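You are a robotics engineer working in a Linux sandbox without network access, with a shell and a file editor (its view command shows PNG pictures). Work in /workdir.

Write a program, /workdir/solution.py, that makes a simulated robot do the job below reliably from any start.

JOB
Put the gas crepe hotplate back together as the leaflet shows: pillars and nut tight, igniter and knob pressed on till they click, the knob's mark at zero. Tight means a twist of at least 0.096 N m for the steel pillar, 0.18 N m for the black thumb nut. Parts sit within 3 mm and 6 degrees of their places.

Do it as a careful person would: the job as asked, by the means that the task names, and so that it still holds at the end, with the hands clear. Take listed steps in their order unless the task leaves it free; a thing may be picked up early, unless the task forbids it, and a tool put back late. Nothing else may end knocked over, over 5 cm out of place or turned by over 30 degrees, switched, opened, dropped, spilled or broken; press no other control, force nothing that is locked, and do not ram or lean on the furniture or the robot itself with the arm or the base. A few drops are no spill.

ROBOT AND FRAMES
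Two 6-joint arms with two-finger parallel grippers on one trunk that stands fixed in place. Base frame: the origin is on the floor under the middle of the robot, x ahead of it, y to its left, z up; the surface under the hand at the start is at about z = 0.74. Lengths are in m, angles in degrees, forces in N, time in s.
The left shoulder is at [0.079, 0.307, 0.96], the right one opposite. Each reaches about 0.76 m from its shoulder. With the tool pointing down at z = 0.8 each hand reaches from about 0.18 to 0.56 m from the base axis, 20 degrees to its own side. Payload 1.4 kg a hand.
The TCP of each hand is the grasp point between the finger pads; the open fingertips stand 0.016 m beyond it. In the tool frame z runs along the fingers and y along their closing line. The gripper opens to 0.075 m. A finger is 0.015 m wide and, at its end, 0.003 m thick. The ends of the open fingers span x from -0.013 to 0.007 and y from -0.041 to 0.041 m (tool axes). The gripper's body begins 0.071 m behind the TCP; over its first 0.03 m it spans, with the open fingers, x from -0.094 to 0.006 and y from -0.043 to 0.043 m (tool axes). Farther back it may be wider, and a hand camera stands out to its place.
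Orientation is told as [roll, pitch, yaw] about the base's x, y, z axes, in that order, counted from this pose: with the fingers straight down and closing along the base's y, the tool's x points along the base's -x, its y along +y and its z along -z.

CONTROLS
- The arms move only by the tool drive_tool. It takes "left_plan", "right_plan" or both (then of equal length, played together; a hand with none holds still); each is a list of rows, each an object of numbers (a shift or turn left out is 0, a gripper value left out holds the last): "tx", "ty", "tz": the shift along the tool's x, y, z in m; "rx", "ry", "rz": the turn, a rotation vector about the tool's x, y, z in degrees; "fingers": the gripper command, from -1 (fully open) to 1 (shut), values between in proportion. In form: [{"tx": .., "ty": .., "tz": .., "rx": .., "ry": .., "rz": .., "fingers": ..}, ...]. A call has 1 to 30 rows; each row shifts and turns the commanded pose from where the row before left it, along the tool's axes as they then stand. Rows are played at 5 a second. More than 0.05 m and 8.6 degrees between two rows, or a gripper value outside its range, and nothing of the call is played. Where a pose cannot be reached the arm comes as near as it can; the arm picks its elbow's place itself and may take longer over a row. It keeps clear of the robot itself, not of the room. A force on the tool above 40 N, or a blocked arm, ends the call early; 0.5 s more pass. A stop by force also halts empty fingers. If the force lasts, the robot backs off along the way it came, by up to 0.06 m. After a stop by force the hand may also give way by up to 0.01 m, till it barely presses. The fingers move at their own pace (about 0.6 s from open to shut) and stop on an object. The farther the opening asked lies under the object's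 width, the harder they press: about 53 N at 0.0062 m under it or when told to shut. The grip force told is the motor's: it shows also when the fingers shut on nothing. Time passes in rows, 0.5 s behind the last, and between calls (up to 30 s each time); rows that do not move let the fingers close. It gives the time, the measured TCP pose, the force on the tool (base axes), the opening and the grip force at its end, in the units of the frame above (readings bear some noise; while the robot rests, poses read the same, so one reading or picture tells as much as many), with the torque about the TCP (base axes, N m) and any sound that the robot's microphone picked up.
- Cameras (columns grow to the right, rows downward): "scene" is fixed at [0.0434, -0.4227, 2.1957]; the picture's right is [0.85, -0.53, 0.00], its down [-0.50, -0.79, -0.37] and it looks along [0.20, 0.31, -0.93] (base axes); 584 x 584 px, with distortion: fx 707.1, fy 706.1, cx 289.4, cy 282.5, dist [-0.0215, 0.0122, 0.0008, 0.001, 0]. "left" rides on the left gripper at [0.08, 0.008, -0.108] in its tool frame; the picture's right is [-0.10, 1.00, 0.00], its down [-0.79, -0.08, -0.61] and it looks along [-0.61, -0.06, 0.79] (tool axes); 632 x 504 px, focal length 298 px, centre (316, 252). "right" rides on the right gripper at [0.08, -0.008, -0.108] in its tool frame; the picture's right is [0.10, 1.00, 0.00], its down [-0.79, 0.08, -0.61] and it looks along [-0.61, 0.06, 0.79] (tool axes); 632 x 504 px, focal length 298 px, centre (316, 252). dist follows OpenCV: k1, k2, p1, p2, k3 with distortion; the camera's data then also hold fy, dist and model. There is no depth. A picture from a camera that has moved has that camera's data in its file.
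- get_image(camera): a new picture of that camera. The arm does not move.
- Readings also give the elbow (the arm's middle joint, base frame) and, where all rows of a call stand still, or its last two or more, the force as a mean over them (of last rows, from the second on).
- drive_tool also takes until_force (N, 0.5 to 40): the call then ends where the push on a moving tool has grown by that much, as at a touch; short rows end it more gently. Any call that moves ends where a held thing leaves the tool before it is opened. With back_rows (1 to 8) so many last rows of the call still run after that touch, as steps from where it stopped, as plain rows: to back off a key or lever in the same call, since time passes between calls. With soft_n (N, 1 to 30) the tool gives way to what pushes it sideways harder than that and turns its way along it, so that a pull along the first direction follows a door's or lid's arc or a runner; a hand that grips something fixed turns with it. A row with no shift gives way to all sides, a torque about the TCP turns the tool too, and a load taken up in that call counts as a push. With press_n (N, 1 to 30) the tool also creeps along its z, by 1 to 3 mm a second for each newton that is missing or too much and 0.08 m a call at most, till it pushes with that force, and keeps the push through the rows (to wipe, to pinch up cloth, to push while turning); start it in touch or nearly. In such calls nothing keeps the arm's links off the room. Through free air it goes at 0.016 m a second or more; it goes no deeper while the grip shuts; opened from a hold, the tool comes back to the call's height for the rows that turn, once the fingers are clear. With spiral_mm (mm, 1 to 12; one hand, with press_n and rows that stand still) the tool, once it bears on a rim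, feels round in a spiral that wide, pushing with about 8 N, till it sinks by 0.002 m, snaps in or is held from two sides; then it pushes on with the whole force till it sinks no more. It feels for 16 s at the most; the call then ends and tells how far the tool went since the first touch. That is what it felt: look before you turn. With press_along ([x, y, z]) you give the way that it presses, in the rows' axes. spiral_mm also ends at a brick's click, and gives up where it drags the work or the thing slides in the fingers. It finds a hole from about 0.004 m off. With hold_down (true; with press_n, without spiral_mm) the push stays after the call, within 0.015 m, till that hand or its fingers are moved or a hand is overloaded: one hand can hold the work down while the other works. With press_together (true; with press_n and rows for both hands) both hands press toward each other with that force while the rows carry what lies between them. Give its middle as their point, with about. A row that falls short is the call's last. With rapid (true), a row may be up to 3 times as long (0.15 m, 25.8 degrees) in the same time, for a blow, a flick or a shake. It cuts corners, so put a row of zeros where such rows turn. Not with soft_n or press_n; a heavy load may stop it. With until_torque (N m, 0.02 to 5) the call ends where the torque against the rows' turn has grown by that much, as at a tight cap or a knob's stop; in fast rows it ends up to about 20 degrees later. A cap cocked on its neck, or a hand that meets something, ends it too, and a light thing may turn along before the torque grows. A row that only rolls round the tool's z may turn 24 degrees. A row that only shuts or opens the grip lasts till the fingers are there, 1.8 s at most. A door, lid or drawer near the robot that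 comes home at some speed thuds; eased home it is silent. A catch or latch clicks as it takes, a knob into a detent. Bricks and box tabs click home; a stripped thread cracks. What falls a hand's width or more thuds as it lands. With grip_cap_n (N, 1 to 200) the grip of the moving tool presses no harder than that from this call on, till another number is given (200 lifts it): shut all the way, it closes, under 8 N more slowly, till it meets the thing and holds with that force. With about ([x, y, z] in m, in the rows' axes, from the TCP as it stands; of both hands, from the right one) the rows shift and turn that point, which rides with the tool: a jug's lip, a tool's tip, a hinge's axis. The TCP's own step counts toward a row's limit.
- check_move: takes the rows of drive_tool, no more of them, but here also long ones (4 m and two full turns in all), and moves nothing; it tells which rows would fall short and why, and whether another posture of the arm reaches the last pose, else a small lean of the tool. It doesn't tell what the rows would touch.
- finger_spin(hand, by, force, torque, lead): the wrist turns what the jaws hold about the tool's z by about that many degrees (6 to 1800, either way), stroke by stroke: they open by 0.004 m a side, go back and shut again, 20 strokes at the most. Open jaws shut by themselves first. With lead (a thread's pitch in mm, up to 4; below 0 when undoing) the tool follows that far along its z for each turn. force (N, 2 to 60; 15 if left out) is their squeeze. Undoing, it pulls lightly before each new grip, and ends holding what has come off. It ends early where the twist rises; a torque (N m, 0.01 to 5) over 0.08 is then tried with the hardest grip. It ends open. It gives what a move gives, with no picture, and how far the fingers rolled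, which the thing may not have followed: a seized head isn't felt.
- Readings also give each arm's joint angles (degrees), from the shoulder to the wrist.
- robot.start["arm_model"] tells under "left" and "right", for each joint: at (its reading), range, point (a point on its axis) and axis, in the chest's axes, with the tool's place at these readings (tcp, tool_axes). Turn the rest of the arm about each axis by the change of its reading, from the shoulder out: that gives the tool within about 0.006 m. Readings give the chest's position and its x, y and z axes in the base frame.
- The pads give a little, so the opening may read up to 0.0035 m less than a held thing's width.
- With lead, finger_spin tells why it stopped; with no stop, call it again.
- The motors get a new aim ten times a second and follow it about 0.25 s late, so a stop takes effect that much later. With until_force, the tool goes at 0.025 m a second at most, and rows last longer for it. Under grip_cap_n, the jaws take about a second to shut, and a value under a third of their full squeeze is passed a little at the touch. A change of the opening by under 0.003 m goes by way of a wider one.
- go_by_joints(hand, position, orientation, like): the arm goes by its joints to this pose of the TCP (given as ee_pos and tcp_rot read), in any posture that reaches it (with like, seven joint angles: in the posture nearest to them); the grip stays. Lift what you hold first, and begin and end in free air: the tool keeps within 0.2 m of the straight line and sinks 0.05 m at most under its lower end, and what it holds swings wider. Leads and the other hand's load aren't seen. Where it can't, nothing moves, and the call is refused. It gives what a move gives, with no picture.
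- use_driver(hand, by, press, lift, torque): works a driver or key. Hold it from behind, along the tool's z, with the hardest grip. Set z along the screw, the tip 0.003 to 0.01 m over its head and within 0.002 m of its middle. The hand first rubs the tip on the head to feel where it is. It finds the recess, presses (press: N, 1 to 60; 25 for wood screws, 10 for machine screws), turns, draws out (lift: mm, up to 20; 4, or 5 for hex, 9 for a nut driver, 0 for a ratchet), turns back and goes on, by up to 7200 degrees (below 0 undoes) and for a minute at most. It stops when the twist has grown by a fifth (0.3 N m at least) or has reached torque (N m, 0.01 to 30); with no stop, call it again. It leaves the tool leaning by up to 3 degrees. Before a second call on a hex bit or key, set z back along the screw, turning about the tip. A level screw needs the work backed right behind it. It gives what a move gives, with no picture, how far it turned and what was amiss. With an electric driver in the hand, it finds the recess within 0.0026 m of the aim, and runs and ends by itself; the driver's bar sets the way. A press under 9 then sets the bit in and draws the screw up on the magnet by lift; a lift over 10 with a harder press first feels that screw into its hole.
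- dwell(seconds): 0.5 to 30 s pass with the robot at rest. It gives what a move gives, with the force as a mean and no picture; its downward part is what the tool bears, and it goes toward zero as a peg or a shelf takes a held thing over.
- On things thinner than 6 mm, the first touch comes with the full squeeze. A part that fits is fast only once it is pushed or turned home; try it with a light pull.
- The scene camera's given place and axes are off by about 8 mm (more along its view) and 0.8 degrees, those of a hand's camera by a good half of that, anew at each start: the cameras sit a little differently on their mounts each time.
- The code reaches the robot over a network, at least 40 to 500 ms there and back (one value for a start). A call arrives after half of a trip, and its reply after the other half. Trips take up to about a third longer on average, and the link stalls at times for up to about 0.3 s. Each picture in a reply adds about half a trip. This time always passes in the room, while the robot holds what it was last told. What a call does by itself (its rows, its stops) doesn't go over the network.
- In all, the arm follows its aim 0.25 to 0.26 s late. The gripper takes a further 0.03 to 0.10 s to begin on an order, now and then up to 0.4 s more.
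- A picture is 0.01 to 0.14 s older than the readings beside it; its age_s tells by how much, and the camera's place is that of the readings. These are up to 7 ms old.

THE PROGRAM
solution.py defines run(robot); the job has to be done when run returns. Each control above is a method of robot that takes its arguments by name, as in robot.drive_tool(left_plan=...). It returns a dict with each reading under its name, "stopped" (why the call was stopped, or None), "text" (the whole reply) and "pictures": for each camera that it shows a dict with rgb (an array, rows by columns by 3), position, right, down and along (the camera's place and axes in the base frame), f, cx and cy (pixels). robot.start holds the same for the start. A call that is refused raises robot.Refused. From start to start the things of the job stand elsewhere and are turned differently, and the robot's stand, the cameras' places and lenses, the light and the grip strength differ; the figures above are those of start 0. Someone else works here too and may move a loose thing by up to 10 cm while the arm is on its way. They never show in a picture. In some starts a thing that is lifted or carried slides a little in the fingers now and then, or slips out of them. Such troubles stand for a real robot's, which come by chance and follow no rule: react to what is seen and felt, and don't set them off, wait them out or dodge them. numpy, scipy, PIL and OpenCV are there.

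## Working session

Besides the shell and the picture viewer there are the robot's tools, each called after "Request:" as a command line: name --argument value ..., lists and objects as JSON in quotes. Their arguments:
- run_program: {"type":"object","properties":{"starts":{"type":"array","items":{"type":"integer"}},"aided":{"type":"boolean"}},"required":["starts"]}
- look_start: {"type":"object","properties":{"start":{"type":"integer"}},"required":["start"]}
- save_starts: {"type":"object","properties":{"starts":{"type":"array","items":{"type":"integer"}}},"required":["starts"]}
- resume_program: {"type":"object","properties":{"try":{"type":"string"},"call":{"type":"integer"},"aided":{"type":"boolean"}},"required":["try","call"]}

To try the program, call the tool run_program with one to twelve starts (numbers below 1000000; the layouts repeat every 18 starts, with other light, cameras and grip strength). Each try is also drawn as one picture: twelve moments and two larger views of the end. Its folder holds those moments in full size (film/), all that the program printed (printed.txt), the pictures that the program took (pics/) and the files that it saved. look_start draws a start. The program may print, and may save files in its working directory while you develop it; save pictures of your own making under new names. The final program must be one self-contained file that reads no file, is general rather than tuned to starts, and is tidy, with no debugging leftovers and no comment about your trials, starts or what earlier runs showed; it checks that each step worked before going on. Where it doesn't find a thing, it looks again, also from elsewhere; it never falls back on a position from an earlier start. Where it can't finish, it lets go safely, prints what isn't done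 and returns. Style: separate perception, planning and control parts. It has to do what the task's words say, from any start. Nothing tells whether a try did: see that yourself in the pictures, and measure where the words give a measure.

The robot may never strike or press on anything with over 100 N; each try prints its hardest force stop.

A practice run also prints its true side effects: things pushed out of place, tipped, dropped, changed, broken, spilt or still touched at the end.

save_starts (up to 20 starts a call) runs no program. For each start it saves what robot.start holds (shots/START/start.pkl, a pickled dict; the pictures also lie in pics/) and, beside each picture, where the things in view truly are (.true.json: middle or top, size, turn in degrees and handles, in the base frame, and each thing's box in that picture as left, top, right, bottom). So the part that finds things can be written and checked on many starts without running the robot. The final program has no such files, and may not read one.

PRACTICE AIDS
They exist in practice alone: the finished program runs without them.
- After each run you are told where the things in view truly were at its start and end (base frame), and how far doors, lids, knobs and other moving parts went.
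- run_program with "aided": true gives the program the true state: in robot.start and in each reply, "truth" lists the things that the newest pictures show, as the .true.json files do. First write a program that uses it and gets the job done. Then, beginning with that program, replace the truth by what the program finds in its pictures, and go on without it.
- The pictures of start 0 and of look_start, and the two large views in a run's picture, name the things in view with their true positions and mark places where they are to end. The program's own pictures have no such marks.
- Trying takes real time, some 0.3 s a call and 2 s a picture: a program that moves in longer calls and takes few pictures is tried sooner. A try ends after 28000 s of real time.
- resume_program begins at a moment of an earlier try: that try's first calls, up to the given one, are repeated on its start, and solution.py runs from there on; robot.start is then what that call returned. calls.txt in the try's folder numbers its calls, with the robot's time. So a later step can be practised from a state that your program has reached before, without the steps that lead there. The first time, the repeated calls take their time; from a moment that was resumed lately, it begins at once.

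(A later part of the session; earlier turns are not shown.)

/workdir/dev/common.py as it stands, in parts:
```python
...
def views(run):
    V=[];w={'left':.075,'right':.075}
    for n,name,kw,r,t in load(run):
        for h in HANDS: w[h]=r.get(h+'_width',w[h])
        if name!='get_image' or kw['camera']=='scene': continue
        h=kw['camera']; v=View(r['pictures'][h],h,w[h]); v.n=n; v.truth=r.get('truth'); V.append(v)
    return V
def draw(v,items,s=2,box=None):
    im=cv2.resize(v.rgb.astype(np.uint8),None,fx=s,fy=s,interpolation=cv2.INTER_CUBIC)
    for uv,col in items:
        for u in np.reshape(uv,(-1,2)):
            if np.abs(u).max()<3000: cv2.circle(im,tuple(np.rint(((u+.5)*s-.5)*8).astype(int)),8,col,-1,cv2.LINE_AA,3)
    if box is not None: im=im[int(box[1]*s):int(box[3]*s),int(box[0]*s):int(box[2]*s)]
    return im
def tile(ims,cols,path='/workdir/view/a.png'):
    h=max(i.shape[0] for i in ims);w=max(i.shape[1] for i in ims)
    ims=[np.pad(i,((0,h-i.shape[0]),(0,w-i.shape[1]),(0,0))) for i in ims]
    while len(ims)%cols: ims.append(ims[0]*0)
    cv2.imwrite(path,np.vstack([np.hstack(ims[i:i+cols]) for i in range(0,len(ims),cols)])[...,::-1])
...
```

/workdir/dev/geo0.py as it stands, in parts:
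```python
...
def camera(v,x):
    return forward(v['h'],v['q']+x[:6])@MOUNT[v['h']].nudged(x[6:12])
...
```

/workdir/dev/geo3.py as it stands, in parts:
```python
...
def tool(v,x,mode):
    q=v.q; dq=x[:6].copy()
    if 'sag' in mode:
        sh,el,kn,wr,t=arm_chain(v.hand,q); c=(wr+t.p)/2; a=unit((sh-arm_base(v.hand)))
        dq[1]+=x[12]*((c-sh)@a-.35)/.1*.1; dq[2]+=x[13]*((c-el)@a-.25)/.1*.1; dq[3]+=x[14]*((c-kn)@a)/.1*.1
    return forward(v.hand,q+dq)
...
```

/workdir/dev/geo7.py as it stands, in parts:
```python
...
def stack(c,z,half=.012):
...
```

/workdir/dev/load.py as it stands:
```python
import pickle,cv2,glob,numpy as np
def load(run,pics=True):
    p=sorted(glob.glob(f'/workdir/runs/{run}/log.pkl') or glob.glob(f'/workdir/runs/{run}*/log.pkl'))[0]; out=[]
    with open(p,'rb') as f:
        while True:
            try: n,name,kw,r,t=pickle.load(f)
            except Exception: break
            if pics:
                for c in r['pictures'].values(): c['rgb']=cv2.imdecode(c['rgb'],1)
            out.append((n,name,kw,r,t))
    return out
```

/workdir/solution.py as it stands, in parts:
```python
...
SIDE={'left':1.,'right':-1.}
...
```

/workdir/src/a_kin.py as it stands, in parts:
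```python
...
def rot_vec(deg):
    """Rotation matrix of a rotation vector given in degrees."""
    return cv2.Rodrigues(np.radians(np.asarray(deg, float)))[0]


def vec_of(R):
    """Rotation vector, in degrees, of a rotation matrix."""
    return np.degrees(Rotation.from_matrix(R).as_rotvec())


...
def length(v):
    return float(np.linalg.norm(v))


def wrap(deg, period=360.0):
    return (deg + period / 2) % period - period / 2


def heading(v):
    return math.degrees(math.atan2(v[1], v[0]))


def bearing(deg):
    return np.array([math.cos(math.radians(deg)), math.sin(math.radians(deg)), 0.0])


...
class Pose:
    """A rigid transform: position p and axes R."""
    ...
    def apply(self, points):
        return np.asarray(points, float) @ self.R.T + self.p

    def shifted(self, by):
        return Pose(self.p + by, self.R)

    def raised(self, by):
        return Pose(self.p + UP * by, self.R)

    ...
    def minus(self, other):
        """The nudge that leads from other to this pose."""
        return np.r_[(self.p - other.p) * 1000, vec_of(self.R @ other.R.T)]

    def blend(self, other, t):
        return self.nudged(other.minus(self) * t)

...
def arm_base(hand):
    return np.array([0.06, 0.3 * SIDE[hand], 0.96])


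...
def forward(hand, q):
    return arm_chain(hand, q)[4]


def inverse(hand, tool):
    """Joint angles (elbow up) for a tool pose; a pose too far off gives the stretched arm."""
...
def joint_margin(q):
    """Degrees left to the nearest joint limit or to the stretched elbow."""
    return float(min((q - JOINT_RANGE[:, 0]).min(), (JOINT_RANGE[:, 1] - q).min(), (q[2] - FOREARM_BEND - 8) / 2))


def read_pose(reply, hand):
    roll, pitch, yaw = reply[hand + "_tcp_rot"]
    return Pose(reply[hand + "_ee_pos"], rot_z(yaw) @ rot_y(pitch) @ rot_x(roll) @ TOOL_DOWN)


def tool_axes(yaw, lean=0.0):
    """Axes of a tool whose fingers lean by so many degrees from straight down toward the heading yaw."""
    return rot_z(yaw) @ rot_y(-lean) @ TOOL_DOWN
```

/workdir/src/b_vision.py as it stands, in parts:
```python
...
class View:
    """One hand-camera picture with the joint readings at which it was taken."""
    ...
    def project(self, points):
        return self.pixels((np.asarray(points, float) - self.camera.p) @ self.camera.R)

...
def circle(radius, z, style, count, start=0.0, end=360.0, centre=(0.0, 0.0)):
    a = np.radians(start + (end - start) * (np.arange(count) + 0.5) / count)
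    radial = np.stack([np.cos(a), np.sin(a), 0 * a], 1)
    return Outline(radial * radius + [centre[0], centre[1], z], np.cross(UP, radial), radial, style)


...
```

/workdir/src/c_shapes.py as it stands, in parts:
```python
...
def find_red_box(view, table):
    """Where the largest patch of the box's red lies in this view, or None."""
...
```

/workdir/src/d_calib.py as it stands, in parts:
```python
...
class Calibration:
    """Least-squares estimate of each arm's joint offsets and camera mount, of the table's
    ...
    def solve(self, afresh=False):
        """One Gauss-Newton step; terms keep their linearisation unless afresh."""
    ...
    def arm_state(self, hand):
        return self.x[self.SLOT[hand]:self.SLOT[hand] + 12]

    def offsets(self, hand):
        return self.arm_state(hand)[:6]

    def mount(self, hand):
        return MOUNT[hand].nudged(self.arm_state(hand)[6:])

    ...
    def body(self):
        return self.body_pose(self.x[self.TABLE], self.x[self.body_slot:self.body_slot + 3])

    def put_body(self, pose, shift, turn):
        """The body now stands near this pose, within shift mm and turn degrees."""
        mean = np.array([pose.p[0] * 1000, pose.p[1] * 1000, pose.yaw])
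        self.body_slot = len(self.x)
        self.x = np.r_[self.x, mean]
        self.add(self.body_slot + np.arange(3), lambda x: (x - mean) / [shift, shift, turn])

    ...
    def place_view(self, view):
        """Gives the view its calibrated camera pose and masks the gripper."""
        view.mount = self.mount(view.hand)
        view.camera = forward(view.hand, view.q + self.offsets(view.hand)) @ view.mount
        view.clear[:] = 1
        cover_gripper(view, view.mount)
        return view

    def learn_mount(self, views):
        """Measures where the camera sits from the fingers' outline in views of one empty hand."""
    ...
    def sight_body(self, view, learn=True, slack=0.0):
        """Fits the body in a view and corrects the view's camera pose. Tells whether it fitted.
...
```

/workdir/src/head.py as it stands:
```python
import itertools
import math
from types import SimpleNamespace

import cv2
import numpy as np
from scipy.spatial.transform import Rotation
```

```bash
cd /workdir; cat > src/m_motion.py <<'E'
# ======================================================================================
# Control: moving the arms
# ======================================================================================

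ROW_SHIFT, ROW_TURN, ROWS_PER_CALL = 0.045, 8.0, 30


def fingers_for(opening):
    return float(np.clip(1 - 2 * opening / MAX_OPENING, -1, 1))


class Arm:
    """One arm. All poses given to it and told by it are true ones, corrected by the calibration."""

    def __init__(self, robot, hand, calibration):
        self.robot, self.hand, self.calibration = robot, hand, calibration
        self.absorb(robot.start)

    def absorb(self, reply):
        self.reply = reply
        self.read = read_pose(reply, self.hand)
        self.opening = reply[self.hand + "_width"]
        self.force = np.array(reply[self.hand + "_wrist_force"])
        return reply

    @property
    def q(self):
        return inverse(self.hand, self.read) + self.calibration.offsets(self.hand)

    @property
    def pose(self):
        return forward(self.hand, self.q)

    def reading_at(self, q):
        return forward(self.hand, q - self.calibration.offsets(self.hand))

    def rows(self, poses, shift=ROW_SHIFT, turn=ROW_TURN):
        """Rows that lead through these poses, by the joints between one and the next."""
        rows, last, q = [], self.read, self.q
        for pose in poses:
            goal = inverse(self.hand, pose)
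            for count in itertools.count(1):
                chain = [last] + [self.reading_at(q + (goal - q) * (k + 1) / count) for k in range(count)]
                steps = [a.inv() @ b for a, b in zip(chain, chain[1:])]
                if all(length(step.p) <= shift and length(vec_of(step.R)) <= turn for step in steps):
                    break
            rows += [dict(zip(("tx", "ty", "tz", "rx", "ry", "rz"), map(float, np.r_[step.p, vec_of(step.R)])))
                     for step in steps]
            last, q = chain[-1], goal
        return rows

    def play(self, rows, **options):
        for first in range(0, len(rows), ROWS_PER_CALL):
            plan = {self.hand + "_plan": rows[first:first + ROWS_PER_CALL]}
            if self.absorb(self.robot.drive_tool(**plan, **options))["stopped"]:
                break
        return self.reply["stopped"]

    def move(self, *poses, opening=None, shift=ROW_SHIFT, turn=ROW_TURN, **options):
        rows = self.rows(poses, shift, turn)
        if opening is not None:
            rows[0]["fingers"] = fingers_for(opening)
        return self.play(rows, **options)

    def line(self, goal, step=0.02):
        start = self.pose
        count = max(1, math.ceil(length(goal.p - start.p) / step))
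        return [start.blend(goal, (k + 1) / count) for k in range(count)]

    def settle(self, goal, within=0.7, turn=0.7, tries=5):
        """Corrects the aim until the readings show the tool at the goal."""
        for _ in range(tries):
            miss = goal.minus(self.pose)
            if length(miss[:3]) < within and length(miss[3:]) < turn:
                return True
            self.move(goal)
        return False

    def set_fingers(self, opening, **options):
        return self.play([{"fingers": fingers_for(opening)}], **options)

    def picture(self):
        view = View(self.robot.get_image(camera=self.hand)["pictures"][self.hand], self.hand, self.opening)
        return self.calibration.place_view(view)
E
cat > dev/rec.py <<'E'
import pickle, time as _time, os
class Rec:
    """development wrapper: logs every call and reply; can replay the calls of an earlier try first"""
    def __init__(s,robot,replay=None,upto=0):
        s._r=robot; s.start=robot.start; s.Refused=robot.Refused; s._f=open('log.pkl','wb'); s.n=0; s.old=[]; s.upto=upto
        if replay:
            with open(replay,'rb') as f:
                while True:
                    try: e=pickle.load(f)
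                    except Exception: break
                    if e[1]!='note' and e[0]<=upto: s.old.append(e)
            for e in s.old:
                for c in e[3]['pictures'].values(): c['rgb']=cv2.imdecode(c['rgb'],1)
            s.start=s.old[0][3]
        s._put('start',{},s.start)
    def _put(s,name,kw,r):
        r=dict(r); r.pop('arm_model',None)
        r['pictures']={c:{**p,'rgb':cv2.imencode('.png',p['rgb'])[1]} for c,p in r.get('pictures',{}).items()}
        pickle.dump((s.n,name,kw,r,_time.time()),s._f); s._f.flush()
    def note(s,**kw): s._put('note',kw,{})
    def __getattr__(s,name):
        f=getattr(s._r,name)
        def g(**kw):
            s.n+=1
            if s.n<=s.upto:
                e=s.old[s.n]; assert e[1]==name,(s.n,e[1],name)
                s._put(name,e[2],e[3])
                if 'refused' in e[3]: raise s.Refused(e[3]['refused'])
                return e[3]
            try: r=f(**kw)
            except s.Refused as e: s._put(name,kw,{'refused':str(e)}); raise
            s._put(name,kw,r); return r
        return g
E
cat > dev/build.py <<'E'
import sys,glob
parts=['/workdir/src/head.py']+sorted(glob.glob('/workdir/src/[a-y]_*.py'))+['/workdir/dev/'+a for a in sys.argv[1:]]
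open('/workdir/solution.py','w').write('\n\n'.join(open(p).read().strip('\n')+'\n' for p in parts))
E
cat > dev/exlib.py <<'E'
np.set_printoptions(precision=2,suppress=True,linewidth=170)
def look_pose(h,pt,dist,lean,dyaw,zmin=.88,ang=20):
    az=heading(pt-arm_base(h)); R=tool_axes(az+dyaw,lean)
    d=R@[-math.sin(math.radians(ang)),0,math.cos(math.radians(ang))]
    p=pt-d*dist-R@[.08,0,-.108]
    if p[2]<zmin: p=p-d*(zmin-p[2])/-d[2]
    P=Pose(p,R); q=inverse(h,P)
    return P if joint_margin(q)>4 else None
def calibrate(robot,hands=HANDS):
    C=Calibration(); A={h:Arm(robot,h,C) for h in HANDS}
    T=robot.start['truth']; b=np.array([t['centre'] for t in T if t['name']=='hotplate body'][0])+[.02,0,-.01]
    first=True
    for h in hands:
        a=A[h]; s=SIDE[h]; V=[]; home=a.pose
        for dist,lean,dyaw,off in ((.3,10,0,-.03),(.26,15,40,-.03),(.26,15,-40,-.03),(.24,35,0,-.02),(.22,5,-s*60,-.03),(.22,35,s*35,0),(.26,35,-s*30,-.03),(.3,30,s*15,-.03)):
            P=look_pose(h,b+[off,0,0],dist,lean,dyaw)
            if P is None or len(V)>=5: continue
            a.move(P); a.play([{}]); V.append(a.picture())
        C.learn_mount(V)
        if first: C.put_body(Pose(find_red_box(V[0],C.table)+[.145,0,0]),15,6); first=False
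        for v in V:
            C.place_view(v); ok=C.sight_body(v); C.solve(True)
            if not ok: print('no fit')
        print(h,len(V),C.arm_state(h),C.body.p*1000,C.body.yaw)
        if h!=hands[-1]: a.move(Pose([.28,s*.36,.96],tool_axes(0)))
    return C,A
def show(a,tag=''):
    r=a.reply; P=a.calibration.body.inv()@a.pose
    print(getattr(a.robot,'n',0),tag,'p',P.p*1000,'yaw %.1f tilt %.1f'%(wrap(P.yaw-180),180-P.tilt),'F',a.force,'M',r[a.hand+'_moment'],'w %.1f g %.1f'%(a.opening*1000,r[a.hand+'_gripper_force']),r['stopped'],
          {k:v for k,v in r.items() if not k.startswith(('left','right','chest','pictures','text','truth','time_s','stopped'))})
def truth_of(robot,C,name,near=None,T=None):
    T=T or robot.start['truth']; T0=robot.start['truth']
    L=[t for t in T if t['name']==name]
    return L[0] if near is None else min(L,key=lambda t:length(np.array(t['centre'][:2])-near[:2]))
E
cat > dev/exA.py <<'E'
def run(robot):
    print(os.getcwd(), os.path.exists('/workdir/runs/005_start0/log.pkl'), os.cpu_count())
    robot=Rec(robot)
    C,A=calibrate(robot,('left',)); a=A['left']
    t=truth_of(robot,C,'steel pillar',np.array([.257,.546]))
    p=np.array(t['centre']); p[2]=C.table+.056
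    R=tool_axes(heading(p-arm_base('left')))
    G=Pose(p,R)
    a.move(G.raised(.12),opening=.045); a.move(G.raised(.05)); print('miss',G.raised(.05).minus(a.pose))
    for k in range(4): a.move(G.raised(.05)); print('miss',G.raised(.05).minus(a.pose))
    v=a.picture(); 
    a.move(*a.line(G))
    for k in range(3): print('miss',G.minus(a.pose)); a.move(G)
    a.picture()
    a.set_fingers(0,grip_cap_n=25); show(a,'grip')
    a.picture()
    a.move(*a.line(G.raised(.1))); a.picture()
    S=C.body.apply(bearing(120)*STUD_CIRCLE+UP*.04)
    R=tool_axes(heading(S-arm_base('left')))
    G=Pose(S+UP*.056,R)
    a.move(G.raised(.07)); a.move(*a.line(G.raised(.02))); a.settle(G.raised(.02)); show(a,'above')
    v=a.picture(); print(C.sight_body(v)); C.solve(True)
    S=C.body.apply(bearing(120)*STUD_CIRCLE+UP*.04); G=Pose(S+UP*.056,R)
    a.settle(G.raised(.014)); show(a,'above'); a.picture()
    a.play([{}]*6,press_n=3); show(a,'pressed'); a.picture()
    a.play([{}]*3,press_n=6,spiral_mm=3); show(a,'spiral'); print(a.reply['text'][:300]); a.picture()
    for k in range(4):
        a.absorb(robot.finger_spin(hand='left',by=720,force=15,torque=.12,lead=1.0)); show(a,'spin'); print(a.reply['text'][:400]); a.picture()
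        if a.reply['stopped']: break
    a.set_fingers(.04); a.move(*a.line(a.pose.raised(.06))); a.picture()
E
python3 dev/build.py rec.py exlib.py exA.py; python3 -c "import solution"
```

```text
(no output)
```

Request:
run_program --starts '[0]' --aided true

```text
start 0: the program ran to its end; ended at 135 s after 54 calls; force stops 0; side effects: none; picture: runs/006_start0/film.png
truly, at the start (base frame, m): hotplate body middle [0.408, 0.067, 0.787], turned -92.0 degrees; blue drip shield middle [0.512, -0.169, 0.749], turned -88.0 degrees; copper sleeve middle [0.634, -0.005, 0.75], turned 78.0 degrees; star burner middle [0.448, -0.4, 0.751], turned -59.0 degrees; brass flame cap middle [0.327, -0.124, 0.748], turned -176.0 degrees; brass flame cap middle [0.38, -0.264, 0.748], turned -52.0 degrees; brass flame cap middle [0.258, -0.313, 0.748], turned -155.0 degrees; brass flame cap middle [0.378, -0.134, 0.748], turned 66.0 degrees; brass flame cap middle [0.244, -0.243, 0.748], turned -178.0 degrees; brass flame cap middle [0.274, -0.131, 0.748], turned 90.0 degrees; baking plate middle [0.479, 0.351, 0.762], turned -86.0 degrees; steel pillar middle [0.257, 0.546, 0.774], turned -48.0 degrees; steel pillar middle [0.315, 0.428, 0.749], turned 110.0 degrees; steel pillar middle [0.227, 0.395, 0.786], turned 112.0 degrees; white igniter middle [0.242, 0.283, 0.769], turned -87.0 degrees; black thumb nut middle [0.581, -0.318, 0.748], turned -3.0 degrees
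truly, at the end (base frame, m): hotplate body middle [0.408, 0.067, 0.787], turned -92.0 degrees; blue drip shield middle [0.512, -0.169, 0.749], turned -88.0 degrees; copper sleeve middle [0.634, -0.005, 0.75], turned 78.0 degrees; star burner middle [0.448, -0.4, 0.751], turned -59.0 degrees; brass flame cap middle [0.327, -0.124, 0.748], turned -176.0 degrees; brass flame cap middle [0.38, -0.264, 0.748], turned -52.0 degrees; brass flame cap middle [0.258, -0.313, 0.748], turned -155.0 degrees; brass flame cap middle [0.378, -0.134, 0.748], turned 66.0 degrees; brass flame cap middle [0.244, -0.243, 0.748], turned -178.0 degrees; brass flame cap middle [0.274, -0.131, 0.748], turned 90.0 degrees; baking plate middle [0.479, 0.351, 0.762], turned -86.0 degrees; steel pillar middle [0.402, 0.094, 0.789], turned -26.0 degrees; steel pillar middle [0.315, 0.428, 0.749], turned 110.0 degrees; steel pillar middle [0.227, 0.395, 0.786], turned 112.0 degrees; white igniter middle [0.242, 0.283, 0.769], turned -87.0 degrees; black thumb nut middle [0.581, -0.318, 0.748], turned -3.0 degrees
/workdir/runs/006_start0 True 2
left 5 [-0.47  0.2   0.07 -1.13 -0.93 -2.32  5.16  0.56 -5.22  0.06  0.3   0.08] [432.59  67.06 740.2 ] -2.360072753559507
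miss [ 0.45 -0.15 -3.83 -0.46  0.42  0.06]
miss [ 1.26  1.81  2.36  0.39 -0.45 -0.04]
miss [ 0.36  0.49  1.44  0.15 -0.27 -0.04]
miss [ 0.17 -0.72  1.02 -0.15 -0.18 -0.04]
miss [-0.33 -0.73  0.01  0.    0.2  -0.04]
miss [-1.01 -0.88 -4.84 -0.38  0.36  0.16]
miss [-0.8   0.35  0.69  0.09  0.15 -0.04]
miss [ 0.61  0.37  1.6   0.01 -0.29 -0.14]
28 grip p [-196.33  472.31   54.7 ] yaw 53.7 tilt 0.2 F [2.6 3.  0.8] M [0.07, 0.07, 0.05] w 17.1 g 25.9 None {}
38 above p [-49.81  84.06 115.32] yaw -21.8 tilt 0.2 F [-5.5  3.  -3.3] M [-0.07, -0.08, -0.04] w 17.1 g 25.3 None {}
True
44 above p [-48.45  84.31 109.32] yaw -21.9 tilt 0.1 F [ 2.7 -1.1 -1.5] M [0.05, 0.09, 0.02] w 17.1 g 26.0 None {}
46 pressed p [-46.62  83.8  104.95] yaw -21.9 tilt 0.6 F [ 0.7 -0.4  2.4] M [0.03, 0.02, 0.0] w 17.1 g 26.1 None {}
48 spiral p [-46.46  85.22 103.89] yaw -21.6 tilt 2.5 F [-2.8  1.   8.6] M [-0.06, -0.06, 0.07] w 17.0 g 25.1 None {'the left tool went since the first touch': [0.0, 0.0005, -0.0003]}
time_s: 71.6
left_ee_pos: [0.3849, 0.154, 0.8463]
left_tcp_rot: [0.5, -1.6, -22.1]
left_wrist_force: [-2.8, 1.0, 8.6]
left_mean force: [0.41, -0.15, 7.17]
left_moment: [-0.06, -0.06, 0.07]
left_width: 0.017
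left_gripper_force: 25.1
left_joint angles: [24.2, 32.1, 0.0, 93.9, 52.4, 90.6, 2.1]
left_elb
50 spin p [-50.55  81.5   84.98] yaw -148.7 tilt 0.8 F [-0.7  0.2 -0.1] M [0.02, 0.0, -0.03] w 0.7 g 0.1 the grip shut on nothing {'fingers rolled': 100.0, 'strokes': 2}
time_s: 131.8
left_ee_pos: [0.3811, 0.1537, 0.8272]
left_tcp_rot: [-2.0, 0.3, -149.2]
left_wrist_force: [-0.7, 0.2, -0.1]
left_mean force: [0.08, -0.09, 0.25]
left_moment: [0.02, 0.0, -0.03]
left_width: 0.0007
left_gripper_force: 0.1
left_joint angles: [31.4, 23.1, 0.0, 113.1, 45.3, 91.2, -117.7]
left_elbow: [0.1678, 0.2377, 1.2031]
right_ee_pos: [0.3214, -0.2291, 0.9777]
right_tcp_rot: [0.4, -0.1
```

```bash
cd /workdir; tail -14 runs/006_start0/calls.txt; cd dev; python3 - <<'E'
from common import *
V=views('006_start0')
tile([draw(v,[],1,(120,60,520,400)) for v in V[-9:]],3)
print([v.n for v in V[-9:]])
L=load('006_start0',False)
for n,name,kw,r,t in L:
    if n in (46,48,50): print(n,r['text'].split('chest axes')[1][50:],[ (x['centre'],x['tilt'],x['yaw']) for x in r['truth'] if 'pillar' in x['name']])
    if n in (45,47,49,51): print(n,[ (x['centre'],x['tilt'],x['yaw']) for x in r['truth'] if 'pillar' in x['name']])
E
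```

```text
41 49.1 s drive_tool
42 50.3 s drive_tool
43 51.1 s drive_tool
44 52.0 s drive_tool
45 52.2 s get_image
46 54.2 s drive_tool
47 54.4 s get_image
48 71.6 s drive_tool
49 71.8 s get_image
50 131.8 s finger_spin
51 132.0 s get_image
52 133.2 s drive_tool
53 134.7 s drive_tool
54 134.9 s get_image
[27, 29, 31, 39, 45, 47, 49, 51, 54]
45 [([0.385, 0.151, 0.83], 0, -125.0), ([0.315, 0.428, 0.749], 90, 110.0), ([0.227, 0.395, 0.786], 0, 112.0)]
46 0]] [([0.387, 0.151, 0.826], 1, -125.0), ([0.315, 0.428, 0.749], 90, 110.0), ([0.227, 0.395, 0.786], 0, 112.0)]
47 [([0.387, 0.151, 0.826], 1, -125.0), ([0.315, 0.428, 0.749], 90, 110.0), ([0.227, 0.395, 0.786], 0, 112.0)]
48 0.0, 1.0]] [([0.387, 0.151, 0.826], 1, -126.0), ([0.315, 0.428, 0.749], 90, 110.0), ([0.227, 0.395, 0.786], 0, 112.0)]
49 [([0.387, 0.151, 0.826], 1, -126.0), ([0.315, 0.428, 0.749], 90, 110.0), ([0.227, 0.395, 0.786], 0, 112.0)]
50 0]]
fingers rolled: 100.0
strokes: 2
stopped: the grip shut on nothing [([0.402, 0.094, 0.789], 90, -26.0), ([0.315, 0.428, 0.749], 90, 110.0), ([0.227, 0.395, 0.786], 0, 112.0)]
51 [([0.402, 0.094, 0.789], 90, -26.0), ([0.315, 0.428, 0.749], 90, 110.0), ([0.227, 0.395, 0.786], 0, 112.0)]
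```

View /workdir/view/a.png

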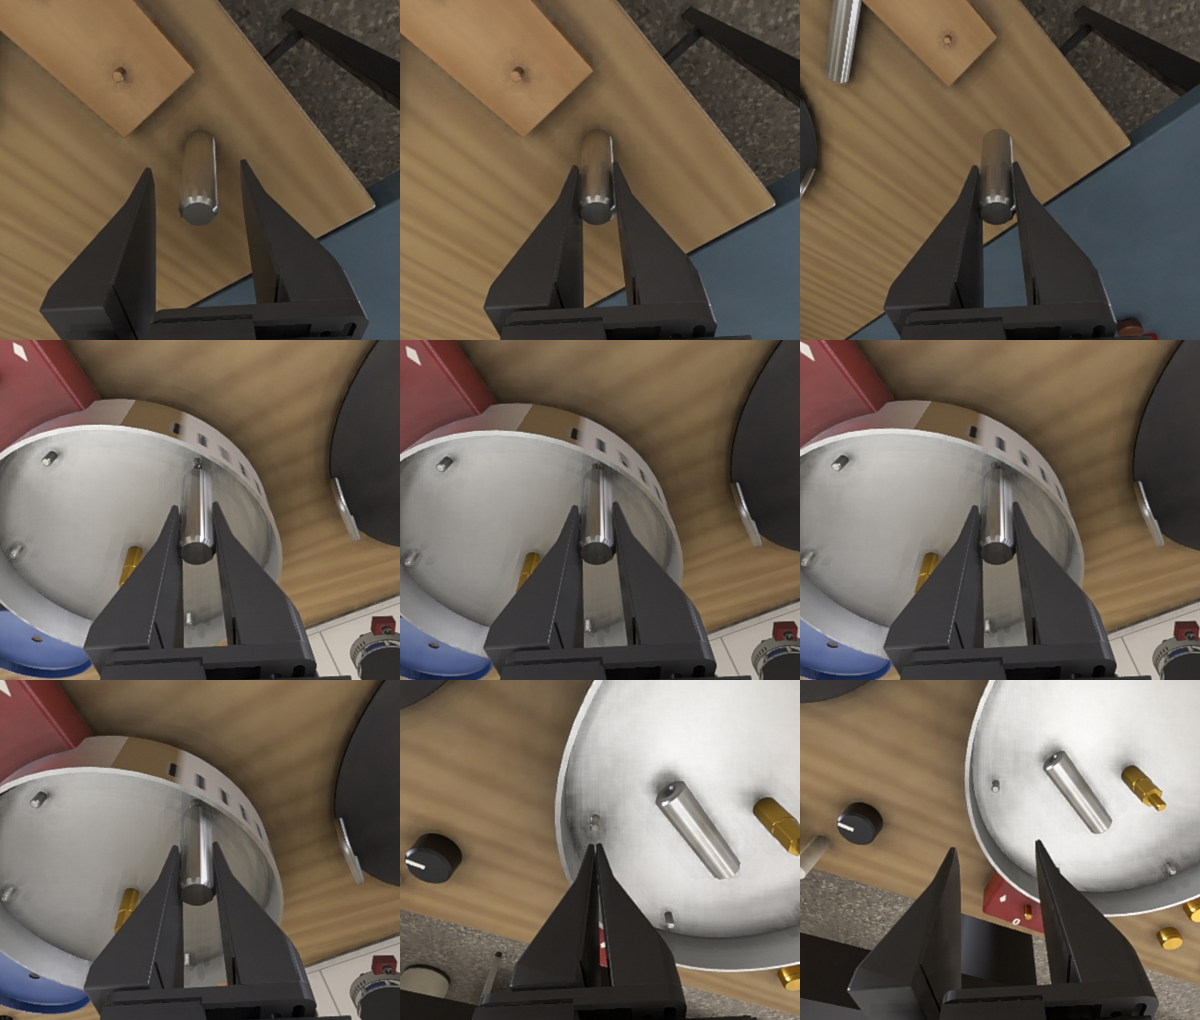

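```bash
cd /workdir/dev; cat > t1.py <<'E'
from common import *
V=views('006_start0'); C=Calibration()
C.learn_mount(V[:5])
C.put_body(Pose(find_red_box(V[0],C.table)+[.145,0,0]),15,6)
for v in V[:5]:
    C.place_view(v); ok=C.sight_body(v); C.solve(True)
ims=[]
for v in V[-6:]:
    C.place_view(v); print(C.sight_body(v,learn=False))
    B=C.body; tool=v.camera@v.mount.inv()
    items=[]
    for h in (0,120,240,180):
        c=bearing(h)*.097
        for z in (.04,.05): items.append((v.project(B.apply(circle(.003,z,ANY_EDGE,8,centre=c).points)),(255,0,0)))
    for z in (-.012,.056): items.append((v.project(tool.apply(circle(.009,z,ANY_EDGE,24).points)),(0,255,0)))
    ims.append(draw(v,items,4,(270,160,370,300) if v.n<50 else (270,160,450,300)))
tile(ims[:5],3)
E
python3 t1.py
```

```text
True
True
True
True
True
True
```

View /workdir/view/a.png

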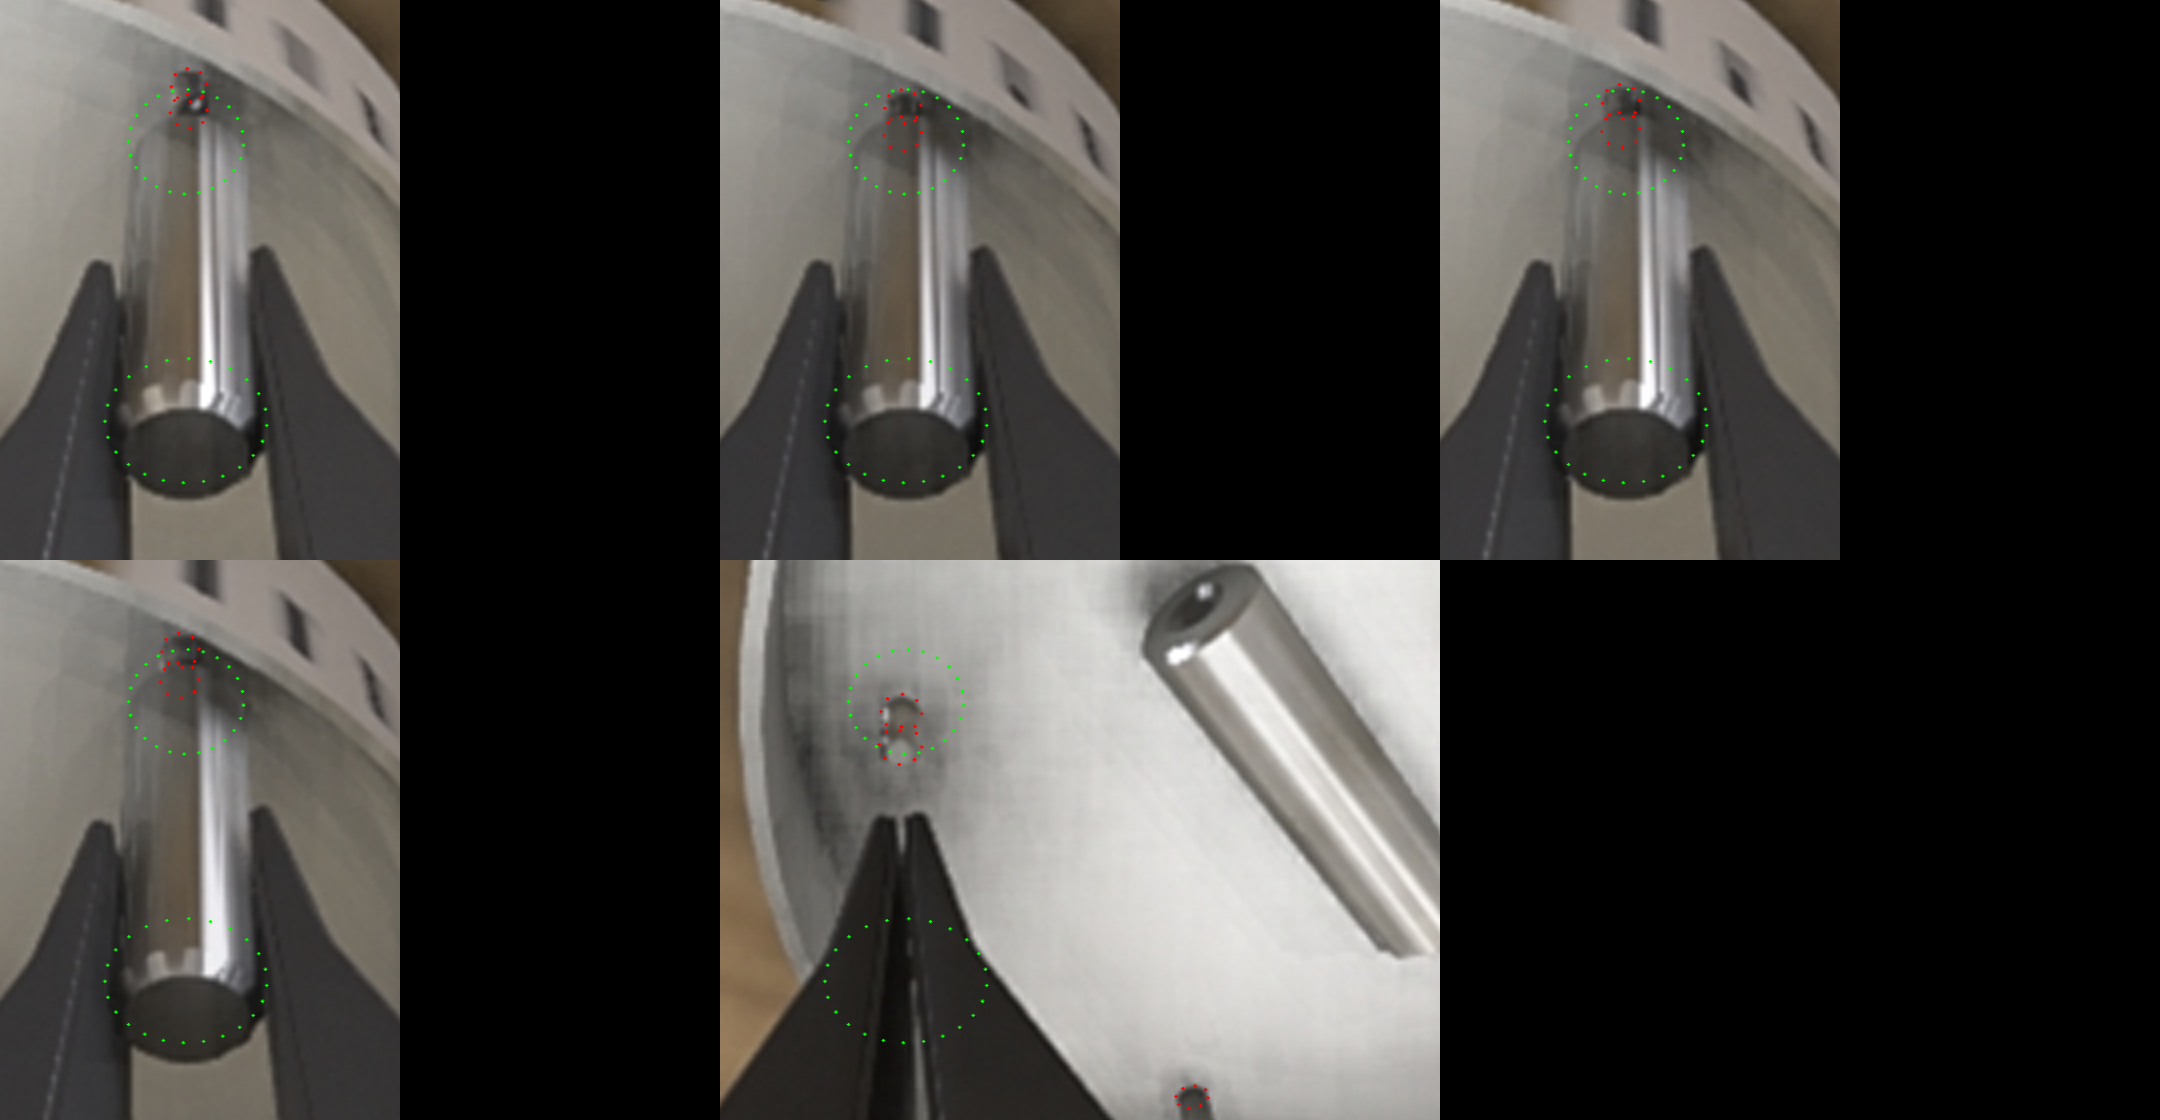

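```bash
cd /workdir/dev; cat > t2.py <<'E'
from common import *
np.set_printoptions(precision=2,suppress=True,linewidth=200)
def jac(h,q):
    P=forward(h,q); J=np.stack([forward(h,q+d).minus(P)/.01 for d in np.eye(6)*.01],1)
    J[:3]*=180/np.pi/1000; return J
run=sys.argv[1]; h=sys.argv[2]
L=load(run,False)
aim=read_pose(L[0][3],h); q0=inverse(h,aim)
for n,name,kw,r,t in L[1:]:
    if name=='drive_tool' and h+'_plan' in kw:
        for row in kw[h+'_plan']:
            g=lambda *k:[row.get(x,0) for x in k]
            aim=aim@Pose(g('tx','ty','tz'),rot_vec(g('rx','ry','rz')))
    elif name!='dwell': continue
    q=inverse(h,read_pose(r,h)); qa=inverse(h,aim)
    F=r.get(h+'_mean force',r[h+'_wrist_force'])
    tau=jac(h,q).T@np.r_[r[h+'_wrist_force'],r[h+'_moment']]
    print(n,len(kw.get(h+'_plan',[])),'dq',q-q0,'aim-q',qa-q,'tau',tau); q0=q
E
python3 t2.py 006_start0 left
```

```text
1 9 dq [ 56.61  13.52 -10.43 -13.03  -0.98  21.91] aim-q [-0.07  0.42 -0.42 -0.1  -0.01 -0.05] tau [-0.49 -0.48 -0.98 -0.52  0.21 -0.07]
2 1 dq [-0.02 -0.    0.03 -0.02 -0.1  -0.02] aim-q [-0.04  0.43 -0.45 -0.08  0.1  -0.02] tau [ 0.    0.16  0.26  0.15 -0.02 -0.04]
4 6 dq [ 4.05  2.65  4.69 -8.73 10.49 43.18] aim-q [ 0.17  0.32  0.14 -0.12  0.12  0.09] tau [-0.22  0.08  1.43  1.23  0.15 -0.22]
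5 1 dq [ 0.09  0.19  0.04  0.04 -0.01 -0.06] aim-q [ 0.09  0.13  0.1  -0.15  0.14  0.15] tau [-0.09  0.15  0.26  0.13  0.01 -0.04]
7 11 dq [ -8.09  -0.01   0.77  -0.47 -20.49 -85.92] aim-q [-0.34 -0.23 -0.04  0.16 -0.18 -0.42] tau [ 0.33  0.98  1.59  0.83 -0.17  0.13]
8 1 dq [-0.1   0.03 -0.09  0.08 -0.02 -0.1 ] aim-q [-0.24 -0.26  0.06  0.08 -0.16 -0.32] tau [-0.35  0.35  0.13 -0.09  0.17 -0.03]
10 6 dq [  2.64 -22.87  38.58 -39.98   9.33  42.31] aim-q [ 0.26 -0.35  0.41 -0.26  0.47  0.26] tau [-0.38 -0.42 -2.   -1.22  0.13 -0.08]
11 1 dq [-0.02 -0.02  0.15 -0.13 -0.07 -0.1 ] aim-q [ 0.28 -0.33  0.27 -0.13  0.54  0.36] tau [ 0.03 -0.33 -0.62 -0.33 -0.03 -0.02]
13 9 dq [  3.89  35.45 -52.32  48.7   -3.04 -55.92] aim-q [ 0.34  0.44 -0.32  0.14 -0.03 -0.15] tau [-0.13  0.79  2.36  1.76  0.03  0.3 ]
14 1 dq [ 0.12  0.17 -0.3   0.09 -0.09 -0.08] aim-q [ 0.22  0.27 -0.02  0.05  0.06 -0.07] tau [-0.36  0.33  0.79  0.57  0.13  0.09]
16 19 dq [-87.76 -13.98  13.59   4.65   4.95  58.9 ] aim-q [ 0.1  -0.41  0.29 -0.11  0.27  0.17] tau [ 0.23  0.58  1.68  1.04 -0.17  0.08]
17 2 dq [ -0.36   3.53  10.64 -14.97  -0.07  -0.06] aim-q [ 0.13  0.57 -0.06 -0.12  0.31  0.26] tau [ 0.16 -0.65 -0.74 -0.15 -0.06  0.01]
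18 1 dq [ 0.15  1.28 -0.11  0.04  0.15  0.25] aim-q [ 0.06  0.24 -0.29 -0.15  0.2   0.15] tau [-0.04 -0.01 -0.4  -0.27  0.09 -0.07]
19 1 dq [-0.01 -0.05 -0.22 -0.03  0.01 -0.01] aim-q [ 0.01 -0.04 -0.3  -0.16  0.08  0.05] tau [-0.01 -0.02 -0.3  -0.19  0.01 -0.  ]
20 1 dq [-0.04 -0.1  -0.02 -0.18  0.11 -0.04] aim-q [-0.   -0.22 -0.28  0.02 -0.15  0.  ] tau [ 0.21 -0.06 -1.1  -0.98 -0.13  0.04]
21 1 dq [-0.12 -0.14 -0.07  0.09 -0.39 -0.12] aim-q [ 0.11 -0.26 -0.2   0.1   0.01  0.07] tau [ 0.1  -0.23 -0.74 -0.53 -0.08  0.03]
23 3 dq [ 0.15  4.8   4.36 -9.55  0.12 -0.05] aim-q [ 0.07  0.55 -0.09 -0.29  0.06  0.19] tau [-0.09 -0.51 -0.46 -0.03  0.06 -0.06]
24 1 dq [ 0.02  0.93  0.11 -0.54 -0.12  0.22] aim-q [ 0.02  0.44 -0.1  -0.14  0.22  0.1 ] tau [-0.15  0.54  2.28  1.66  0.09  0.  ]
25 1 dq [-0.    0.15  0.06  0.01  0.39  0.1 ] aim-q [-0.03  0.19 -0.18 -0.01  0.   -0.09] tau [ 0.   -0.37 -0.25  0.02  0.02 -0.05]
26 1 dq [-0.    0.03 -0.09  0.15 -0.   -0.  ] aim-q [-0.07 -0.1  -0.16 -0.04 -0.22 -0.27] tau [-0.3   0.09  0.08  0.    0.14 -0.03]
28 1 dq [-0.23 -0.03 -0.03 -0.15 -0.09 -0.33] aim-q [ 0.16 -0.07 -0.12  0.11 -0.13  0.06] tau [-0.   -0.89 -1.68 -0.92  0.08  0.06]
30 6 dq [  0.35  -9.31 -10.19  20.1    0.07   0.15] aim-q [-0.04 -0.56 -0.83  0.61 -0.34  0.02] tau [0.01 0.45 0.61 0.18 0.03 0.03]
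32 11 dq [ 75.11   8.88 -17.66   7.38  -0.04  -0.08] aim-q [ 0.13 -0.64  0.51  0.32  0.5   0.08] tau [ 0.22  0.34 -0.39 -0.69 -0.1   0.02]
33 3 dq [  0.24   1.86   8.99 -10.04  -0.04   0.34] aim-q [ 0.03 -0.05  0.25 -0.1   0.38 -0.23] tau [-0.21 -0.03 -0.26 -0.21  0.08 -0.  ]
34 1 dq [ 0.07  0.76 -0.09 -0.08  0.08 -0.23] aim-q [-0.08 -0.16 -0.04 -0.38  0.17 -0.26] tau [-0.32  0.73  1.51  0.95  0.15 -0.02]
35 1 dq [-0.14  0.32 -0.55 -0.38 -0.07 -0.04] aim-q [-0.04 -0.6   0.21 -0.29  0.04 -0.24] tau [-0.2   0.97  1.53  0.82  0.12 -0.02]
36 1 dq [ 0.   -0.01 -0.02  0.04  0.    0.  ] aim-q [-0.01 -1.02  0.49 -0.23 -0.09 -0.23] tau [-0.26  0.73  0.48 -0.07  0.17 -0.03]
37 1 dq [ 0.08 -0.68  0.82 -0.54  0.02 -0.02] aim-q [-0.05 -0.76 -0.06  0.37 -0.24 -0.19] tau [-0.21 -0.02 -0.88 -0.79  0.12  0.  ]
38 1 dq [-0.05  0.12 -0.14  0.41 -0.32  0.05] aim-q [-0.04 -0.62 -0.46  0.56 -0.07 -0.21] tau [-0.12  1.64  2.55  1.24  0.04 -0.07]
40 1 dq [-0.1  -0.02 -0.08 -0.31 -0.08 -0.1 ] aim-q [ 0.1  -0.08  0.02 -0.1   0.19 -0.18] tau [ 0.19 -0.09 -1.38 -1.18 -0.04  0.02]
41 1 dq [ 0.28  0.73  0.11 -0.33  0.18 -0.12] aim-q [-0.06 -0.25  0.37 -0.42  0.28 -0.05] tau [-0.04  0.3   1.18  0.92  0.03 -0.06]
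42 1 dq [-0.3  -0.21  0.43 -0.51  0.11  0.2 ] aim-q [ 0.09 -0.21  0.29 -0.23  0.25 -0.12] tau [ 0.19 -0.01 -1.63 -1.52 -0.05  0.06]
43 1 dq [ 0.16  0.1   0.14  0.16 -0.02 -0.04] aim-q [ 0.09 -0.27  0.07 -0.2   0.23 -0.14] tau [-0.04  0.66  1.54  1.01  0.05  0.01]
44 1 dq [-0.04 -0.07 -0.05 -0.18  0.01 -0.04] aim-q [ 0.12 -0.26 -0.1   0.01  0.21 -0.12] tau [-0.06  0.29 -0.57 -0.67  0.03  0.02]
46 6 dq [-0.02  0.27  0.53 -1.3   0.02 -0.02] aim-q [ 0.14 -0.53 -0.63  1.31  0.19 -0.1 ] tau [ 0.03 -0.87 -0.69 -0.05  0.01  0.  ]
48 3 dq [-0.41 -1.75  2.78 -2.95 -0.43 -0.11] aim-q [ 0.55  1.22 -3.41  4.26  0.62  0.01] tau [ 0.01 -2.63 -0.76  0.96 -0.07  0.07]
52 1 dq [   7.22   -8.92   19.07   -6.94    0.64 -119.86] aim-q [ -6.67  10.14 -22.48  11.2   -0.02 119.87] tau [ 0.14 -0.41 -0.49 -0.18  0.03 -0.05]
53 4 dq [ 0.06 -5.12 -7.08 12.56 -0.04 -0.04] aim-q [ -6.24  12.04 -24.41  10.89   0.01 120.4 ] tau [-0.25  0.75  0.95  0.3   0.02  0.05]
```

```bash
cd /workdir; python3 - <<'E'
s=open('dev/exA.py').read()
s=s.replace("robot=Rec(robot)","robot=Rec(robot,'/workdir/runs/006_start0/log.pkl',45)").replace("    print(os.getcwd(), os.path.exists('/workdir/runs/005_start0/log.pkl'), os.cpu_count())\n","").replace("print('miss',","(lambda *a:0)(")
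s=s[:s.index("    a.play([{}]*6,press_n=3)")]
s+='''
    def pil(): return [(t['centre'],t['tilt'],t['yaw']) for t in a.reply['truth'] if 'pillar' in t['name'] and t['centre'][1]<.2]
    def err(P): return P.minus(a.pose)*-1
    G=Pose(S+UP*.055+R@[.0035,0,0],R)
    H=G.raised(.013)
    a.move(H.raised(.02)); a.move(H)
    for k in range(5): print('rest',err(H),a.force); a.absorb(robot.dwell(seconds=.5))
    for off in ((0,0),(0,.0015),(0,-.0015),(.0015,0),(-.0015,0),(0,.003),(0,0)):
        H=G.raised(.013).shifted(R@[off[0],off[1],0])
        ok=a.settle(H,.5,tries=6); print(off,ok,'at',err(H))
        a.play([{'tz':.002}]*4); print('  down',err(H),a.force,pil())
        a.play([{'tz':.002}]*2+[{}]*3); print('  more',err(H),a.force,a.reply['left_mean force'],pil())
        if off==(0,0): a.picture()
        a.play([{'tz':-.004}]*3); print('  up',err(H))
    a.settle(H,.5,tries=6); a.play([{'tz':.002}]*5); print('  down',err(H),a.force,pil())
    for k in range(2):
        a.play([{'rz':12}]*7); print('  turn',err(H),a.force,a.reply['left_moment'],pil())
        if k==0: a.play([{'rz':-12}]*14); print('  back',err(H),a.force,a.reply['left_moment'],pil())
    a.picture()
'''
open('dev/exB.py','w').write(s)
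E
python3 dev/build.py rec.py exlib.py exB.py; python3 -c "import solution"
```

```text
(no output)
```

Request:
resume_program --try "006_start0" --call 45 --aided true

```text
start 0: the program ran to its end; ended at 142 s after 79 calls; force stops 0; side effects: gg pillar0 is still touched; picture: runs/007_start0/film.png
truly, at the start (base frame, m): hotplate body middle [0.408, 0.067, 0.787], turned -92.0 degrees; blue drip shield middle [0.512, -0.169, 0.749], turned -88.0 degrees; copper sleeve middle [0.634, -0.005, 0.75], turned 78.0 degrees; star burner middle [0.448, -0.4, 0.751], turned -59.0 degrees; brass flame cap middle [0.327, -0.124, 0.748], turned -176.0 degrees; brass flame cap middle [0.38, -0.264, 0.748], turned -52.0 degrees; brass flame cap middle [0.258, -0.313, 0.748], turned -155.0 degrees; brass flame cap middle [0.378, -0.134, 0.748], turned 66.0 degrees; brass flame cap middle [0.244, -0.243, 0.748], turned -178.0 degrees; brass flame cap middle [0.274, -0.131, 0.748], turned 90.0 degrees; baking plate middle [0.479, 0.351, 0.762], turned -86.0 degrees; steel pillar middle [0.257, 0.546, 0.774], turned -48.0 degrees; steel pillar middle [0.315, 0.428, 0.749], turned 110.0 degrees; steel pillar middle [0.227, 0.395, 0.786], turned 112.0 degrees; white igniter middle [0.242, 0.283, 0.769], turned -87.0 degrees; black thumb nut middle [0.581, -0.318, 0.748], turned -3.0 degrees
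truly, at the end (base frame, m): hotplate body middle [0.408, 0.067, 0.787], turned -92.0 degrees; blue drip shield middle [0.512, -0.169, 0.749], turned -88.0 degrees; copper sleeve middle [0.634, -0.005, 0.75], turned 78.0 degrees; star burner middle [0.448, -0.4, 0.751], turned -59.0 degrees; brass flame cap middle [0.327, -0.124, 0.748], turned -176.0 degrees; brass flame cap middle [0.38, -0.264, 0.748], turned -52.0 degrees; brass flame cap middle [0.258, -0.313, 0.748], turned -155.0 degrees; brass flame cap middle [0.378, -0.134, 0.748], turned 66.0 degrees; brass flame cap middle [0.244, -0.243, 0.748], turned -178.0 degrees; brass flame cap middle [0.274, -0.131, 0.748], turned 90.0 degrees; baking plate middle [0.479, 0.351, 0.762], turned -86.0 degrees; steel pillar middle [0.383, 0.152, 0.82], turned -128.0 degrees; steel pillar middle [0.315, 0.428, 0.749], turned 110.0 degrees; steel pillar middle [0.227, 0.395, 0.786], turned 112.0 degrees; white igniter middle [0.242, 0.283, 0.769], turned -87.0 degrees; black thumb nut middle [0.581, -0.318, 0.748], turned -3.0 degrees
4  0.02] [-0.3 -0.3 -1.4] [-0.91, 0.35, -0.51] [([0.383, 0.152, 0.822], 0, -125.0)]
  up [-0.37 -0.86 -2.    0.24  0.28 -0.09]
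(0, 0.0015) False at [ 1.33 -0.1  -0.79  0.08  0.12  0.11]
  down [ 1.02 -0.7  -3.49  0.04  0.03  0.01] [-0.2 -0.3  1.6] [([0.383, 0.153, 0.825], 0, -125.0)]
  more [ 0.51 -1.5  -9.88 -0.11  0.2   0.01] [ 0.3  0.9 -1.5] [-0.71, 0.36, -0.17] [([0.383, 0.152, 0.818], 0, -125.0)]
  up [-0.79 -1.11 -5.32  0.08  0.66 -0.08]
(0, -0.0015) False at [ 0.87 -0.5   1.72 -0.09 -0.02 -0.29]
  down [ 0.85 -0.5  -4.47 -0.04 -0.15 -0.28] [ 0.4 -1.  -0.7] [([0.383, 0.151, 0.824], 0, -125.0)]
  more [ 1.14 -0.09 -7.97  0.   -0.06 -0.28] [ 1.2 -0.1 -0.6] [0.62, -0.29, 0.11] [([0.383, 0.151, 0.82], 0, -126.0)]
  up [ 0.04  0.2  -4.31  0.19  0.4  -0.29]
(0.0015, 0) False at [-0.    0.32  0.31  0.17  0.09  0.11]
  down [ 1.9  -0.96 -4.37  0.06 -0.18  0.12] [-0.7  0.   1.7] [([0.382, 0.153, 0.824], 0, -125.0)]
  more [  2.09  -0.95 -10.85  -0.17  -0.2    0.21] [2.1 0.  0.5] [1.71, -1.29, 0.29] [([0.383, 0.152, 0.817], 0, -126.0)]
  up [ 0.59  0.14 -5.38 -0.05  0.07  0.21]
(-0.0015, 0) False at [ 1.29 -0.42  1.13 -0.04 -0.15  0.02]
  down [ 2.9  -1.41 -0.61 -0.46 -0.95  0.01] [ 5.7 -2.6  1.8] [([0.386, 0.151, 0.826], 1, -127.0)]
  more [ 2.6  -1.41 -1.12 -0.43 -0.85  0.01] [ 1.6 -0.4  3.6] [0.64, -0.22, 4.27] [([0.386, 0.151, 0.826], 1, -127.0)]
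  up [ 0.69 -0.63  1.04 -0.11 -0.33  0.02]
(0, 0.003) False at [-0.68  0.33  0.1   0.12  0.21 -0.19]
  down [ 1.33 -0.86 -1.06 -0.11 -0.35 -0.18] [1.4 0.2 2.3] [([0.385, 0.154, 0.826], 1, -127.0)]
  more [ 1.53 -0.56 -1.26 -0.14 -0.44 -0.08] [1.  0.3 2.9] [0.63, -0.87, 4.06] [([0.385, 0.154, 0.826], 1, -127.0)]
  up [ 0.12  0.44 -0.38  0.01 -0.07 -0.09]
(0, 0) True at [ 0.04 -0.26 -0.37 -0.03 -0.15 -0.18]
  down [ 0.54  0.15 -2.46 -0.2  -0.3  -0.09] [ 0.  -0.5  0. ] [([0.383, 0.153, 0.824], 1, -127.0)]
  more [-0.17 -0.05 -6.44 -0.24 -0.39 -0.09] [-0.4  0.6  0.2] [-0.24, 0.52, 0.05] [([0.383, 0.153, 0.821], 1, -127.0)]
  up [ 0.14  0.85 -0.59 -0.02  0.16  0.11]
  down [ 0.54 -0.45 -4.74 -0.33 -0.36 -0.09] [ 0.  -0.4  0.2] [([0.382, 0.152, 0.822], 1, -127.0)]
  turn [  3.76  -0.69  -9.32   0.11  -0.33 -83.68] [ 3.9 -2.  -1.1] [-0.08, 0.09, 0.05] [([0.383, 0.152, 0.817], 0, 149.0)]
  back [-0.21 -1.98 -8.16 -0.69 -0.53 83.42] [-1.9  0.3 -2. ] [-0.06, -0.02, -0.03] [([0.382, 0.153, 0.819], 2, -45.0)]
  turn [-0.27 -0.25 -6.22 -0.35 -0.67  0.11] [-2.7  0.4 -2.1] [-0.02, 0.03, 0.01] [([0.383, 0.152, 0.82], 1, -128.0)]
```

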